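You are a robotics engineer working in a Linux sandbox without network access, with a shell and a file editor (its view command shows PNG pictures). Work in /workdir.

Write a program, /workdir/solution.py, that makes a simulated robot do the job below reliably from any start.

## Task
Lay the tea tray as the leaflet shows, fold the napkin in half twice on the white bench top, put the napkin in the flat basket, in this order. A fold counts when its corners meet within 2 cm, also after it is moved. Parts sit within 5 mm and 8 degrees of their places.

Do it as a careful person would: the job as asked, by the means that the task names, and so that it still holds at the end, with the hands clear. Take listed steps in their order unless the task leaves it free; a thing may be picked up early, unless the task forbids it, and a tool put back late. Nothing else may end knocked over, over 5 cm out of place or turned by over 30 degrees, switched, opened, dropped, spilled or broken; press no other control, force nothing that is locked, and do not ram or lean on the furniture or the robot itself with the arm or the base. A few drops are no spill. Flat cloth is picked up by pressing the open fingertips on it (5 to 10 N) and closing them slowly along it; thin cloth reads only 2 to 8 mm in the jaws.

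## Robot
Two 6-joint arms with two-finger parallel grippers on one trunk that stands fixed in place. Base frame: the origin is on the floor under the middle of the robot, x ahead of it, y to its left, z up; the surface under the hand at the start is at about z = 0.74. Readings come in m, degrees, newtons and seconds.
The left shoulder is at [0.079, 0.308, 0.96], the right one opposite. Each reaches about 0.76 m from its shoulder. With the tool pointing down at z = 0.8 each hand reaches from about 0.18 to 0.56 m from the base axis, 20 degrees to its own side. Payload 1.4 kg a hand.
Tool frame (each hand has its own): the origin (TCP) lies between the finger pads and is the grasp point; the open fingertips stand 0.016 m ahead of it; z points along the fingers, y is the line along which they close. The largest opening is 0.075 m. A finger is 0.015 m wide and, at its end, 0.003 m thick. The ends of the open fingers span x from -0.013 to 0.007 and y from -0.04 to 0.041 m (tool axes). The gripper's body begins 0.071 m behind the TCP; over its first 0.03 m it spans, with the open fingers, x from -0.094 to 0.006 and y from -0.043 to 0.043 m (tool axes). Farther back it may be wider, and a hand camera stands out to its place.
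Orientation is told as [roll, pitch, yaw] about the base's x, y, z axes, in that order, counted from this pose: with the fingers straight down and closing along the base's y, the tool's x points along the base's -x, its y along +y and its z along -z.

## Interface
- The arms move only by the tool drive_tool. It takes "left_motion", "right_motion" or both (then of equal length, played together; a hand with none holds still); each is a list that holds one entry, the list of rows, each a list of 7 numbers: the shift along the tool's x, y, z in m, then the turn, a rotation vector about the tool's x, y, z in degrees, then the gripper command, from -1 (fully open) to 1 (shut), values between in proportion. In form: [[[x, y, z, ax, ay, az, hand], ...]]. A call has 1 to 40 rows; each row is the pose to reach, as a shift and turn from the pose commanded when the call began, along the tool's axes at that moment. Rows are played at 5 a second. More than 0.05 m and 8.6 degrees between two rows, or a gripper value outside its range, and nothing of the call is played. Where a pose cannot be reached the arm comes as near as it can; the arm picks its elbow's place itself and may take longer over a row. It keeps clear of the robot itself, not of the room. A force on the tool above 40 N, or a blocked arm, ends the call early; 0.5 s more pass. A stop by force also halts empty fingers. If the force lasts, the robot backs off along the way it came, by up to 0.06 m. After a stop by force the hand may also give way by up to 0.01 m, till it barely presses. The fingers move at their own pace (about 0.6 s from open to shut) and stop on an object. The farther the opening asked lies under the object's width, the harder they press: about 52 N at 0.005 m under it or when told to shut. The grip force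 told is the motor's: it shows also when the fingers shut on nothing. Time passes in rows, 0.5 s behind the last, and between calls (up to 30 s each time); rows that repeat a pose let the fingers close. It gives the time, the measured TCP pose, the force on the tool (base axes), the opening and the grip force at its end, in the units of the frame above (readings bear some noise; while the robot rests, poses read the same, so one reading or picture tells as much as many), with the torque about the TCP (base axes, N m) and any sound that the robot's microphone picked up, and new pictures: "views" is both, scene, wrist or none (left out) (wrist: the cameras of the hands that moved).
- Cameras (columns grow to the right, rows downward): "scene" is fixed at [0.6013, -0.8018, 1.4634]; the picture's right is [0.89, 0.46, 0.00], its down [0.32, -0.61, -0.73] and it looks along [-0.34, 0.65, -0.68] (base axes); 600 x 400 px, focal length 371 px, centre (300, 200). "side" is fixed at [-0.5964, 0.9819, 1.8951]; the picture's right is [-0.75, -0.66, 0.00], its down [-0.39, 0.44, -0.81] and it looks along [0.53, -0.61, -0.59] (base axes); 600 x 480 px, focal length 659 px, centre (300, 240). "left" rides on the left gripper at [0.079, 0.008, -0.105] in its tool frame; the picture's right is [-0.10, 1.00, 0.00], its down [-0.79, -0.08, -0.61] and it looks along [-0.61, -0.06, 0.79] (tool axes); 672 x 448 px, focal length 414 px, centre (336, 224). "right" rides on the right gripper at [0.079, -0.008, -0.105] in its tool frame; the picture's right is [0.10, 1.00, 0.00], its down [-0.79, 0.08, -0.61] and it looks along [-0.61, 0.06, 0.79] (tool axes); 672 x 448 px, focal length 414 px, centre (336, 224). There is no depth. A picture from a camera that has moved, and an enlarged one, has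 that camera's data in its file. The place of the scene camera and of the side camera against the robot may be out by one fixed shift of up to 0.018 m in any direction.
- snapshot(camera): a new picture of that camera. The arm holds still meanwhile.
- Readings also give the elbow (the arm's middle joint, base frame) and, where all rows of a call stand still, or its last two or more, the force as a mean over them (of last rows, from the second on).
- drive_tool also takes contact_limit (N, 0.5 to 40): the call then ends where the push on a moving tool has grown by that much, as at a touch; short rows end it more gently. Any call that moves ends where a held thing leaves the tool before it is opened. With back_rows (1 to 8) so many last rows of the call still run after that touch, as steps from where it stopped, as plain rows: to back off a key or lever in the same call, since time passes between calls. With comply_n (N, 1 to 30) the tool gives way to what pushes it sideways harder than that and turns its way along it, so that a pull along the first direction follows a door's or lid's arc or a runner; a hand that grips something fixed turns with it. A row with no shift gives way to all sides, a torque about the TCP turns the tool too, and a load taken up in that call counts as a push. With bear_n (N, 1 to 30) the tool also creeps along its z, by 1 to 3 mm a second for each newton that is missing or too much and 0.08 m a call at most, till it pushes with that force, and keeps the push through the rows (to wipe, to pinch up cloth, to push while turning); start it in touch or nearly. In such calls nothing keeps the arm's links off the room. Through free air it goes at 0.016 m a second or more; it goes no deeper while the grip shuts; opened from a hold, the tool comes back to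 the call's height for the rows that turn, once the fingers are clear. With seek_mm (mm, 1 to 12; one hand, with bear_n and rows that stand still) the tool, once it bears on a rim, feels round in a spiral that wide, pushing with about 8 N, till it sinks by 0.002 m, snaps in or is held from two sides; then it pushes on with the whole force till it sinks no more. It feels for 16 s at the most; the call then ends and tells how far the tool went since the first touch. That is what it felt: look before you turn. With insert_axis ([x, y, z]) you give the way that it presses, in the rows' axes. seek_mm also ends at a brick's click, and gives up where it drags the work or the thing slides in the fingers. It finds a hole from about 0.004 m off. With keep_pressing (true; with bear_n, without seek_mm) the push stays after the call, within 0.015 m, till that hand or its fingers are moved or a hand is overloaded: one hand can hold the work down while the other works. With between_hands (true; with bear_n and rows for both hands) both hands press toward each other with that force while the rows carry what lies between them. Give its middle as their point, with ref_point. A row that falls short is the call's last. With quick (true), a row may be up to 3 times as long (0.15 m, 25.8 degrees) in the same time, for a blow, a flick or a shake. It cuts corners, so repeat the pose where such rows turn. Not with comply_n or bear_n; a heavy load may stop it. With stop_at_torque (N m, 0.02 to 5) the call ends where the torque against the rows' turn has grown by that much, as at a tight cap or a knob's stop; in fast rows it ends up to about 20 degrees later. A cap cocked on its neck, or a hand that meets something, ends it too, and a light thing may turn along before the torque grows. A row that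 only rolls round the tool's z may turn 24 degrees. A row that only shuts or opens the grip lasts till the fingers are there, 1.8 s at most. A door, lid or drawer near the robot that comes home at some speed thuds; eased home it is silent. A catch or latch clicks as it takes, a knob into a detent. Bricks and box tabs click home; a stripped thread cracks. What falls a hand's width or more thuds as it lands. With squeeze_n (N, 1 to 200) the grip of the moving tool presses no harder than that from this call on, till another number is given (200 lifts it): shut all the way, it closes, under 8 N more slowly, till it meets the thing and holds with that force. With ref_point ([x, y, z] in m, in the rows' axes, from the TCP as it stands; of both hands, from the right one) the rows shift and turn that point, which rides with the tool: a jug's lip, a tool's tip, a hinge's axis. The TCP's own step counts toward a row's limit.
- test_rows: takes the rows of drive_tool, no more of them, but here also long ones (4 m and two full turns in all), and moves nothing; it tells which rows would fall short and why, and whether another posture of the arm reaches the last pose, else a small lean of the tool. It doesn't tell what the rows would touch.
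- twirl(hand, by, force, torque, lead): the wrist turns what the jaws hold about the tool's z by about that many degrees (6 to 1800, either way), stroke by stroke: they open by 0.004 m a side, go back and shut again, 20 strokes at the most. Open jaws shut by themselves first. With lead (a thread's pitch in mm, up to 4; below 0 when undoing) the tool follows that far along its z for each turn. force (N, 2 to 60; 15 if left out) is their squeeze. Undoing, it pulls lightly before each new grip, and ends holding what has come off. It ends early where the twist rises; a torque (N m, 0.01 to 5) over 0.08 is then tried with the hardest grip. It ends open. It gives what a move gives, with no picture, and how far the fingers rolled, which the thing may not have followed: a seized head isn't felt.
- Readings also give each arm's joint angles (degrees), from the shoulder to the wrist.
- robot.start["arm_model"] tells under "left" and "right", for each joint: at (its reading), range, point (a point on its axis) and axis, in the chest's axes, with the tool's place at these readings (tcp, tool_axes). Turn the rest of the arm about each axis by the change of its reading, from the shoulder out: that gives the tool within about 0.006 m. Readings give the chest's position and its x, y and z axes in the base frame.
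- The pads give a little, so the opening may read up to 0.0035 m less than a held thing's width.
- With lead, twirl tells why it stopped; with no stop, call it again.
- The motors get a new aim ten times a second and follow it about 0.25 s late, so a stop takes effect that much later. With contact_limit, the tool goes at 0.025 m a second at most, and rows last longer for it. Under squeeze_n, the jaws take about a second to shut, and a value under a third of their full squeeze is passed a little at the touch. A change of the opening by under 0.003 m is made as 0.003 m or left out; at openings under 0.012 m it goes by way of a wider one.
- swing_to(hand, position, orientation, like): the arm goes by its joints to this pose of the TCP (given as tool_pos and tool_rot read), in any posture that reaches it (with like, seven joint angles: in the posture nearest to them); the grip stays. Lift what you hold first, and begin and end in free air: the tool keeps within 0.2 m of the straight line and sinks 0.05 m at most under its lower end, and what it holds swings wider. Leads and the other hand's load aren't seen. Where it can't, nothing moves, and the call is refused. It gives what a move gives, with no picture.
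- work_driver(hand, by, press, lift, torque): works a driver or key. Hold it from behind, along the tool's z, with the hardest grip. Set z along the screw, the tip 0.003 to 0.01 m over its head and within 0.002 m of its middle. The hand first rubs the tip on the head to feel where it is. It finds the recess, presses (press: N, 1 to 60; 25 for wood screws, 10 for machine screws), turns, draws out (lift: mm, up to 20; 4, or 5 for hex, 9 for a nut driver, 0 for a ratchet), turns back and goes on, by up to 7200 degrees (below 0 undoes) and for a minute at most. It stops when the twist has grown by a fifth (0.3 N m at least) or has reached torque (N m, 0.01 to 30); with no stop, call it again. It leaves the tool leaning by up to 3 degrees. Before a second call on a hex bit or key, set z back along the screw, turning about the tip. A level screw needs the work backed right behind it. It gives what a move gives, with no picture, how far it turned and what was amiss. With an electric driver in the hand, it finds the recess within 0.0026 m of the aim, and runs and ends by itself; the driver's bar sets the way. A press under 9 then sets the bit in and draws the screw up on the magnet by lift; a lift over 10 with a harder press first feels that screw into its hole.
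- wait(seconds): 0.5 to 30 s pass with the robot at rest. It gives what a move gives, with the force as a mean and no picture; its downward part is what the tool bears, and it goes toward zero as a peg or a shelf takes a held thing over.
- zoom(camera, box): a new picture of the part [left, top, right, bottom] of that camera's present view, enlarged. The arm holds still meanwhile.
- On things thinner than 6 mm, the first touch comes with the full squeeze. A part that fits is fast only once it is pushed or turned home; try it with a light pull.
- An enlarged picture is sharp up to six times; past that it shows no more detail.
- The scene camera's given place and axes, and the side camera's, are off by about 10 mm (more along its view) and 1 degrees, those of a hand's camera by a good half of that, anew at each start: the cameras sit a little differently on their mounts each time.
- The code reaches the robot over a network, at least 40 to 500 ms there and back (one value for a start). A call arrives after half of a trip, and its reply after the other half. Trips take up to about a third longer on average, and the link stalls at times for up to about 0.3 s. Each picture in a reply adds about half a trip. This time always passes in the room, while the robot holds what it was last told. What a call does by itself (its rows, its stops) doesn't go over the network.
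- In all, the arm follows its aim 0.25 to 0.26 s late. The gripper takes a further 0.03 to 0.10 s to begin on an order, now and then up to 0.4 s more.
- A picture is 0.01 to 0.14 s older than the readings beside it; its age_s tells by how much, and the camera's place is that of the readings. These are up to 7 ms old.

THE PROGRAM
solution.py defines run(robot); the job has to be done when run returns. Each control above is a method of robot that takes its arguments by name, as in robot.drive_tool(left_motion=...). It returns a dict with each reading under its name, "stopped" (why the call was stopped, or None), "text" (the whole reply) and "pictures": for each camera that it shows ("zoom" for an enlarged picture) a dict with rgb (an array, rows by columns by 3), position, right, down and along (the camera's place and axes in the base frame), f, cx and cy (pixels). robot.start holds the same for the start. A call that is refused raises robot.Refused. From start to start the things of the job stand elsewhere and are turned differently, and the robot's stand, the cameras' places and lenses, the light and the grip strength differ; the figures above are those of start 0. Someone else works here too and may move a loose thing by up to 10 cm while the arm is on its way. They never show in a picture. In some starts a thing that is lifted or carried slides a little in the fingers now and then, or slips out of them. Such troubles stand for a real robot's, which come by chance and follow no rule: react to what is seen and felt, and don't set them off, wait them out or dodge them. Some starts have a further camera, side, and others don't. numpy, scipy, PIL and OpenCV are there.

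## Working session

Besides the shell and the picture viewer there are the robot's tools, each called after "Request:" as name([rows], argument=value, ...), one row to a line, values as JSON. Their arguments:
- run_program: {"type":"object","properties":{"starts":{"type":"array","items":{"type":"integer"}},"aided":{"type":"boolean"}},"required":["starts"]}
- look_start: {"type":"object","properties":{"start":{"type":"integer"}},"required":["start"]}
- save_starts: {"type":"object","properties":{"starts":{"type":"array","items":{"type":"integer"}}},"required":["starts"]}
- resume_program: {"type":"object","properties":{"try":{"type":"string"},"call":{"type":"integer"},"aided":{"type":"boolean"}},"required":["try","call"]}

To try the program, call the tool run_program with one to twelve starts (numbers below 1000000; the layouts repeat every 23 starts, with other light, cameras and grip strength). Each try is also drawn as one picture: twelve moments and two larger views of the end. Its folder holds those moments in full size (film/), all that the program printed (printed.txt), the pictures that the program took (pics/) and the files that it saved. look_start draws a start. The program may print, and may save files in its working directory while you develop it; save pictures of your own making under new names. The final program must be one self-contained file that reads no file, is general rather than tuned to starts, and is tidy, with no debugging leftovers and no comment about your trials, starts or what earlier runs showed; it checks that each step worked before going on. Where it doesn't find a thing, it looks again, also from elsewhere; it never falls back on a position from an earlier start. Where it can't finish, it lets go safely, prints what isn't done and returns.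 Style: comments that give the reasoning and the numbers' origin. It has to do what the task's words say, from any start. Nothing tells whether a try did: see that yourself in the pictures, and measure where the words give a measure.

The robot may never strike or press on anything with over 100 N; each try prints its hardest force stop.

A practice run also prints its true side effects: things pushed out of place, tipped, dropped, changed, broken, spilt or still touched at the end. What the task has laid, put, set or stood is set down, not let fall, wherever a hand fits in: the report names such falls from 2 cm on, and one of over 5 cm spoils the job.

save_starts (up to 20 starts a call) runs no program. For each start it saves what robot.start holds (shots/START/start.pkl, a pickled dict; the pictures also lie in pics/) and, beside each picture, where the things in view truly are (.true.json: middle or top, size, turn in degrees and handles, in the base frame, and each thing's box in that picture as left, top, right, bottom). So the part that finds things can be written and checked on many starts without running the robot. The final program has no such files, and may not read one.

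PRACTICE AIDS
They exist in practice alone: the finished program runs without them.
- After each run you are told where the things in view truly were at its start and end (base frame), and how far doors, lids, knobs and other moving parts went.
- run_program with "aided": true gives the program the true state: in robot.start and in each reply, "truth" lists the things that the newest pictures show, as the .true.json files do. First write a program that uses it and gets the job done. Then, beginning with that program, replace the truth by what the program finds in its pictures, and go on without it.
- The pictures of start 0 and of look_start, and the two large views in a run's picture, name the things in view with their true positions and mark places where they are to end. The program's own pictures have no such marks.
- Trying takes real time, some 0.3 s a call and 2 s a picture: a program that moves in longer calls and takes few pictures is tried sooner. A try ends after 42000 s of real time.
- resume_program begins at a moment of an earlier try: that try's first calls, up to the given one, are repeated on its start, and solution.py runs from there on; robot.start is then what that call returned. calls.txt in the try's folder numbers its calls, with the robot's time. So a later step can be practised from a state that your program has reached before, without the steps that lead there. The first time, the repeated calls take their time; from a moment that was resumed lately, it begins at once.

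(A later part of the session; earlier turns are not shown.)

```bash
cd /workdir && ls && wc -l src/*.py exp/*.py | tail -60
```

```text
build.sh
cal1.py
cal2.py
cal3.py
cal4.py
caldata.pkl
caldata2.pkl
crop.py
dev_util.py
dr.sh
dry.py
exp
fake.py
fing.pkl
fing.py
fr.py
lay.py
leaf.pkl
lib.py
mk.sh
pics
runs
seq.py
sh.py
shapes.pkl
shapeviews.pkl
shots
show.py
shp.py
shpfit.py
shut.py
solution.py
src
start0
stops.py
sv.py
t1.py
t10.py
t11.py
t12.py
t13.py
t14.py
t15.py
t16.py
t17.py
t18.py
t19.py
t2.py
t20.py
t21.py
t22.py
t23.py
t24.py
t25.py
t26.py
t27.py
t28.py
t29.py
t3.py
t30.py
t31.py
t32.py
t33.py
t34.py
t35.py
t36.py
t4.py
t40.py
t41.py
t42.py
t43.py
t44.py
t45.py
t46.py
t47.py
t48.py
t49.py
t5.py
t50.py
t51.py
t52.py
t53.py
t54.py
t55.py
t56.py
t57.py
t58.py
t59.py
t6.py
t60.py
t61.py
t62.py
t63.py
t7.py
t8.py
t9.py
tr.sh
v
    73 src/10_geometry.py
   147 src/20_arm.py
   103 src/25_body.py
   120 src/30_view.py
   243 src/35_calibrate.py
    98 src/40_shapes.py
   225 src/45_parts.py
    40 src/47_leaflet.py
   209 src/50_room.py
   113 src/60_survey.py
   385 src/70_tray.py
   144 src/80_napkin.py
    24 exp/a.py
    24 exp/b.py
    55 exp/base.py
    47 exp/c.py
     1 exp/cals.py
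    16 exp/carry.py
    40 exp/common.py
    19 exp/d.py
    26 exp/devlog.py
    30 exp/e.py
    22 exp/f.py
   115 exp/fold.py
    11 exp/g.py
   111 exp/grip.py
    87 exp/h.py
   106 exp/i.py
    39 exp/j.py
    87 exp/k.py
    25 exp/kin.py
    11 exp/l.py
    98 exp/m.py
    58 exp/n.py
    30 exp/nap.py
    78 exp/o.py
    25 exp/p.py
   117 exp/pinch.py
    64 exp/q.py
    78 exp/r.py
    59 exp/s.py
   125 exp/t.py
    56 exp/tools.py
    84 exp/u.py
    12 exp/v.py
    45 exp/w.py
    62 exp/x.py
    98 exp/y.py
   106 exp/z.py
   111 exp/za.py
  4102 total
```

```bash
cd /workdir && cat exp/za.py
```

```text
STARTS='100 101 102 103 104 106 107 108 109 111 112 0 2 6 8 11 14 15 18 19 20 21'.split()
def jaw(g):
    y=g.axes[:,1]; return y*np.sign(y[2])
def first_fold(room,napkin,strip,last=35):
    def style(arm,tilt,spin):
        def station(s,across,z,gap=0.,leans=(0,)): return gap,[grip(arm,s.at(.122*arm.sign,across,z),s.way,lean,tilt,spin) for lean in leans]
        over=Strip(strip.at(0,LAY[0][0]-.055,0),strip.way); half=Strip((over.middle+napkin.middle)/2,(strip.way+napkin.way)/2); air=(0,12,-12,24,-24,34)
        st=[station(napkin,0,.001,.055),station(napkin,0,.07,.055,air),station(napkin,0,.145,0,air),station(half,0,.145,0,air)]
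        st+=[station(strip,a-.055,z,0,sorted(air,key=lambda l:abs(l-last*(z<.09))) if z>.04 else (last,last*.7)) for a,z in LAY]
        return abs(tilt)+20*(spin*arm.sign<0),st+[station(strip,-.077,.012,.04,(last,last*.7))]
    return plan(room,[[style(a,-t*np.sign(s),s) for t in range(-8,41,8) for s in (90,-90)] for a in room.body.arms])
def centre_fold(robot,room,st,strip):
    ps=pinch_up(room,st[0],.055); st=floored(room,st); move(room,[ps]+st[1:5],.014); move(room,[st[4]]*2,count=6)
    move(room,st[4:-1],.012); low=[g._replace(tips=at_height(g.tips,room.floor[g.arm]+.006)) for g in st[-2]]; move(room,[st[-2],low],.004)
    wide=jaws(room,low,[g.opened(.016) for g in low],.004,.016); move(room,[wide,[g.backed(.04) for g in wide]],.008)
HANG=[(40,200,0),(20,305,0),(28,283,.3),(45,275,.6),(110,245,1),(165,200,1),(200,165,1),(215,147,.8)]
BACK=[(172,132),(132,97),(100,59),(79,29)]
def second_fold(room,f,knob,shift=0):
    A,B=room.body.arms[::f.mirror]
    def tube(w0,tilt,last):
        op=f.grip(A,19,13,10,w0,20,-tilt,90); fin=[f.grip(A,68,58,96,w,l,0,0) for w,l in((-45,45),(-45,55),(-30,45),(-30,55))]
        st=[(.04,[op.shifted(-.02*f.v)]),(.04,[op]),(0.,[f.grip(A,28,20,45,w0-10,35,-tilt*.8,65)]),(0.,[f.grip(A,50,43,80,-25,45,-tilt/2,35)])]+[(0.,fin)]*4
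        st+=[(0.,[f.grip(A,45,25,110,w,l,0,0) for w,l in((-25,50),(-10,50),(-25,40))])]
        st+=[(0.,[f.grip(A,u+shift,18,z,w,l,0,-knob*k) for w in(-5,-20,10) for l in (55,45,65)]) for u,z,k in HANG]
        st+=[(0.,[f.grip(A,u+shift,17,z,w,l+c,0,last*s) for w in (0,-15) for c in (0,-10,-20)]) for (u,z),l,s in zip(BACK,(55,52,48,45),(0,.45,.8,1))]
        return abs(w0)+abs(tilt)+(85-last)/2,st+[(.02,[g.shifted(-.035*f.v+.006*UP) for g in st[-1][1]])]
    def hem(w0,lean,spin,way):
        g=f.grip(B,33,112,19,w0,lean,0,spin); out=g.shifted(-.045*f.u+.015*UP)
        st=[(.064,[out.shifted(.05*UP-.02*f.u)])]*5+[(.064,[out]),(.064,[g]),(0.,[g])]
        st+=[(0.,[f.grip(B,35,120,70,90,l,-t,120) for t in (0,12,24) for l in (30,40,50)])]
        st+=[(0.,[f.grip(B,u+shift,122,z,90,l,-t,s) for s in(100,115) for t in (0,12,24) for l in (15,25,35,45,55)]) for u,z,_ in HANG]
        st+=[(0.,[f.grip(B,u+shift,122,z-8*k,90+k*(way-90),l+c,-t,100-10*k) for t in (0,12,24) for c in (0,10,-10)]) for (u,z),l,k in zip(BACK,(32,42,50,55),(.25,.55,.85,1))]
        return abs(w0-90)/2+abs(lean-45)+abs(spin-130)/2+abs(way-75),st+[st[-1]]
    return plan(room,[[tube(w,t,l) for l in (85,65) for w in(0,-15) for t in (0,12,-10)],[hem(w,l,130,e) for w in (90,70) for l in (45,35) for e in (75,60,90)]])
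ORDER=[2,1,0,3]
def tell(robot,f,label):
    """L1..L4 in the flap's frame"""
    C=nap(robot)[ORDER]; L=(C-f.at(0,0,0))@np.c_[f.u,f.v,UP]*1e3
    trace(label,*[str(l.round().astype(int).tolist()).replace(' ','') for l in L],*['%.1f'%(a.gap*1e3) for a in ROOM[0].body.arms]); return C
def layers(robot,label,way):
    """L1..L4 against their mean: x toward the open end, y toward the hems"""
    C=nap(robot)[ORDER]; L=(C-C.mean(0))@np.c_[flat(way+np.pi/2),flat(way),UP]*1e3
    trace(label,*[str(l.round().astype(int).tolist()).replace(' ','') for l in L],'max %d'%(cdist(C,C).max()*1e3),*['%.1f'%(a.gap*1e3) for a in ROOM[0].body.arms]); return C
def fold2(robot,room,f,st,shift):
    B=room.body; A,H=B.arms[::f.mirror]; d=lambda g:np.degrees(g[3:]).round().astype(int); F=np.c_[f.u,f.v,UP]*1e3
    trace('SECOND',shift,f.corner,'A',d(st[0][0]),d(st[14][0]),d(st[-2][0]),'B',d(st[6][1]),d(st[14][1]),d(st[-2][1]),'sp %d'%(plan.space*1e3))
    room.park(H)
    for deeper,lean in ((0,20),(.007,10)):
        a,lv=tube_grip(room,*[g.shifted(deeper*f.v-(.002+.0035*(lean<20))*UP*k)._replace(lean=rad(lean)) for k,g in enumerate((st[0][0],st[1][0]))],.04)
        if A.gap>.0008: break
        trace('empty'); jaws(room,[a],[a.opened(.04)],.004,.04); move(room,[[a.opened(.04)],[a.opened(.04).shifted(.04*UP)]])
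    else: raise Trouble('empty')
    st=[[x.shifted(lv*UP),y.shifted((room.floor[H]-BENCH+.001)*UP)] for x,y in st]
    move(room,[[a]]+[x[:1] for x in st[2:5]],.012); B.settle([A],.002,2); C=tell(robot,f,'fin')
    by=(C[2:].mean(0)-f.at(3,127,4))*[1,1,.5]; by*=np.linalg.norm(by)<.04
    for k in range(4,8): st[k][1]=st[k][1].shifted(by)
    hover(room,st[4][1],.064); move(room,[st[4][1:],st[5][1:]],.012); B.settle([H],.0015,2); picture(robot,'enter',0,H); move(room,[st[5][1:],st[6][1:]],.008); B.settle([H],.0015,2)
    shut(room,st[6][1],.064,st[7][1]); tell(robot,f,'grip')
    lead=.01
    def led(k,lead):
        way=-UP if k<17 else unit(f.at(212+shift,0,0)-f.at(BACK[k-17][0]+shift,0,BACK[k-17][1]))
        return [st[k][0].shifted(lead/2*way),st[k][1].shifted(-lead/2*way)]
    hang=led(10,lead); move(room,st[7:9]+[led(9,lead),hang,hang],.014); C=tell(robot,f,'hang')
    trace('rel',*[((c-H.tips())@H.pose()[1]*1e3).round() for c in C[2:]])
    if max(np.linalg.norm(c-H.tips()) for c in C[2:])>.065: raise Trouble('no grip')
    lead+=np.clip((.14-(C[:2].mean(0)-f.at(0,0,0))@f.v)*.104/.29,-.025,.025); lower=[led(k,lead) for k in range(10,21)]
    move(room,[hang]+lower[:1]*3,.004); tell(robot,f,'square %d'%(lead*1e3)); picture(robot,'hang',f.at(20,70,130))
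    move(room,lower[:4],.012); tell(robot,f,'touch'); move(room,lower[3:7],.012); C=tell(robot,f,'apex'); picture(robot,'apex',f.at(110,70,50)); picture(robot,'apexB',0,H)
    local=(C[2:].mean(0)-H.tips())@H.pose()[1]; by=at_height(C[:2].mean(0)-f.at(60+shift,148,0),0); trace('aim',(by@F).round()[:2])
    rest=[lower[6]]+[[g.shifted(by) for g in gs] for gs in lower[7:]]
    move(room,rest[:3],.01); tell(robot,f,'mid'); picture(robot,'midB',0,H); move(room,rest[2:]+rest[-1:],.008); down=rest[-1]; layers(robot,'down',f.way); middle=f.at(135+shift,70,20)+by; picture(robot,'down',middle)
    a,=jaws(room,down[:1],[down[0].shifted(.008*jaw(down[0]))],.004,.02); out=a.shifted(-.035*f.v+.006*UP); move(room,[[a],[out]],.008); C=nap(robot)[ORDER]
    b=down[1]; W=flat(b.way); X=unit(at_height(b.axes[:,0]-b.axes[:,0]@W*W,0)); N=C[:2].mean(0)
    low=b._replace(tips=at_height(N-local[0]*X-local[2]*W,room.floor[H]+.009)); trace('aimB',((low.tips-b.tips)@F).round()); move(room,[[b],[low],[low]],.006); layers(robot,'low',f.way); picture(robot,'lowB',0,H)
    wide=low.opened(.016); jaws(room,[low],[wide],.004,.016); off=wide.backed(.05); move(room,[[wide],[off],[off.shifted(.03*UP)]],.008)
    room.park(H); C=layers(robot,'PACKET',f.way); picture(robot,'packet',middle); picture(robot,'packetA',0,A)
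def carry(robot,room,f):
    H=room.body.right; C=nap(robot); way0,u,v=f.way,f.u,f.v; k=room.basket; way=min(k.yaw+np.arange(-4,5)*np.pi/2,key=lambda t:abs(t-np.pi/2)); w=flat(way)
    nose=at_height(C.mean(0),BENCH)-.148*v+.074*u; entry=k.place+.135*w
    def style(tilt,skew):
        op=grip(H,nose+.013*v+.0105*UP,way0+rad(skew),20,tilt,90); st=[(.06,[op.shifted(-.02*v)]),(.06,[op]),(0.,[op.shifted(.022*UP-.015*v)._replace(lean=rad(l)) for l in (40,30,20)])]
        st.append((0.,[grip(H,at_height((nose+entry)/2-.015*v,BENCH+.045),(way0+way)/2+rad(skew),l,t,90) for t in (tilt/2,tilt) for l in (45,35,25)]))
        for a,z,leans in((.135,.055,(45,35,25)),(.08,.055,(45,35,25)),(0,.05,(40,30,20)),(-.05,.04,(30,20,10)),(-.064,.02,(30,20,10))):
            st.append((.03*(z<.021),[grip(H,at_height(k.place+a*w,BENCH+z),way+rad(skew),l,t,90) for t in (0,10,-10) for l in leans]))
        return abs(tilt)+skew,st
    st=plan(room,[[style(t,s) for t in (0,-10,-20,10,20) for s in (0,10,20,30,40,50)]]); st and trace('CARRY',np.degrees([st[0][0].way-way0,st[0][0].tilt]).round(),((nose-k.place)@about_z(way-np.pi/2)*1e3).round())
    if not st: raise Trouble('no carry %s'%WHY[-8:])
    a,lv=tube_grip(room,st[0][0],st[1][0],.06); st=[[g.shifted(lv*UP)] for g, in st]; layers(robot,'gripped',way0)
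    move(room,[[a],st[2]],.008); picture(robot,'held',nose+.06*v); picture(robot,'heldA',0,H)
    move(room,st[2:5],.01); layers(robot,'turned',way); picture(robot,'turned',k.place+.2*w)
    move(room,st[4:7],.012); layers(robot,'rim',way); picture(robot,'rim',k.place+.08*w); move(room,st[6:],.012); layers(robot,'in',way)
    jaws(room,st[-1],st[-1],.004,.03); move(room,[st[-1],[st[-1][0].backed(.05)]],.008); room.park(H); C=layers(robot,'BASKET',way); trace('at',((C.mean(0)-k.place)@about_z(way-np.pi/2)*1e3).round()); picture(robot,'basket',k.place)
def strips(room,napkin):
    out=[]
    for x,y,way in product(np.arange(.39,.52,.015),np.arange(-.22,.08,.015),rad([8,16,24,32,40])):
        s=Strip(np.array([x,y,BENCH]),way); free=min(free_room(room,s.middle,way,np.array([.08,.152]),.2),free_room(room,s.at(0,.1,0),way,np.array([.05,.152]),0)+.01)
        if free>.008: out.append((abs(x-.44)+.5*abs(y+.06)+.15*abs(way-.5)+2*max(0,.035-free),s))
    return [s for _,s in sorted(out,key=lambda o:o[0])]
@guarded
def run(robot,room,n):
    i=STARTS.index(n); knob=(0,40,75)[i%3]; C=nap(robot); napkin=Strip(C.mean(0),heading((C[[3,2]]-C[[0,1]]).mean(0)))
    def second(s): return next(((st,shift) for shift in (0,-30) for st in [second_fold(room,flap_of(s,-1),knob,shift)] if st),None)
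    for strip in strips(room,napkin)[:120]:
        st=first_fold(room,napkin,strip); two=st and second(strip)
        if two: break
    else: raise Trouble('no plan %s'%WHY[-12:])
    trace('FIRST',strip.middle,strip.way,knob); centre_fold(robot,room,st,strip); s=strip_now(robot); f=flap_of(s,-1); tell(robot,f,'F1')
    st=second(s)
    if not st:
        trace('moved plan'); st=[[g._replace(tips=s.middle+about_z(s.way-strip.way)@(g.tips-strip.middle),way=g.way+s.way-strip.way) for g in gs] for gs in two[0]],two[1]
    fold2(robot,room,f,*st); carry(robot,room,f)
```

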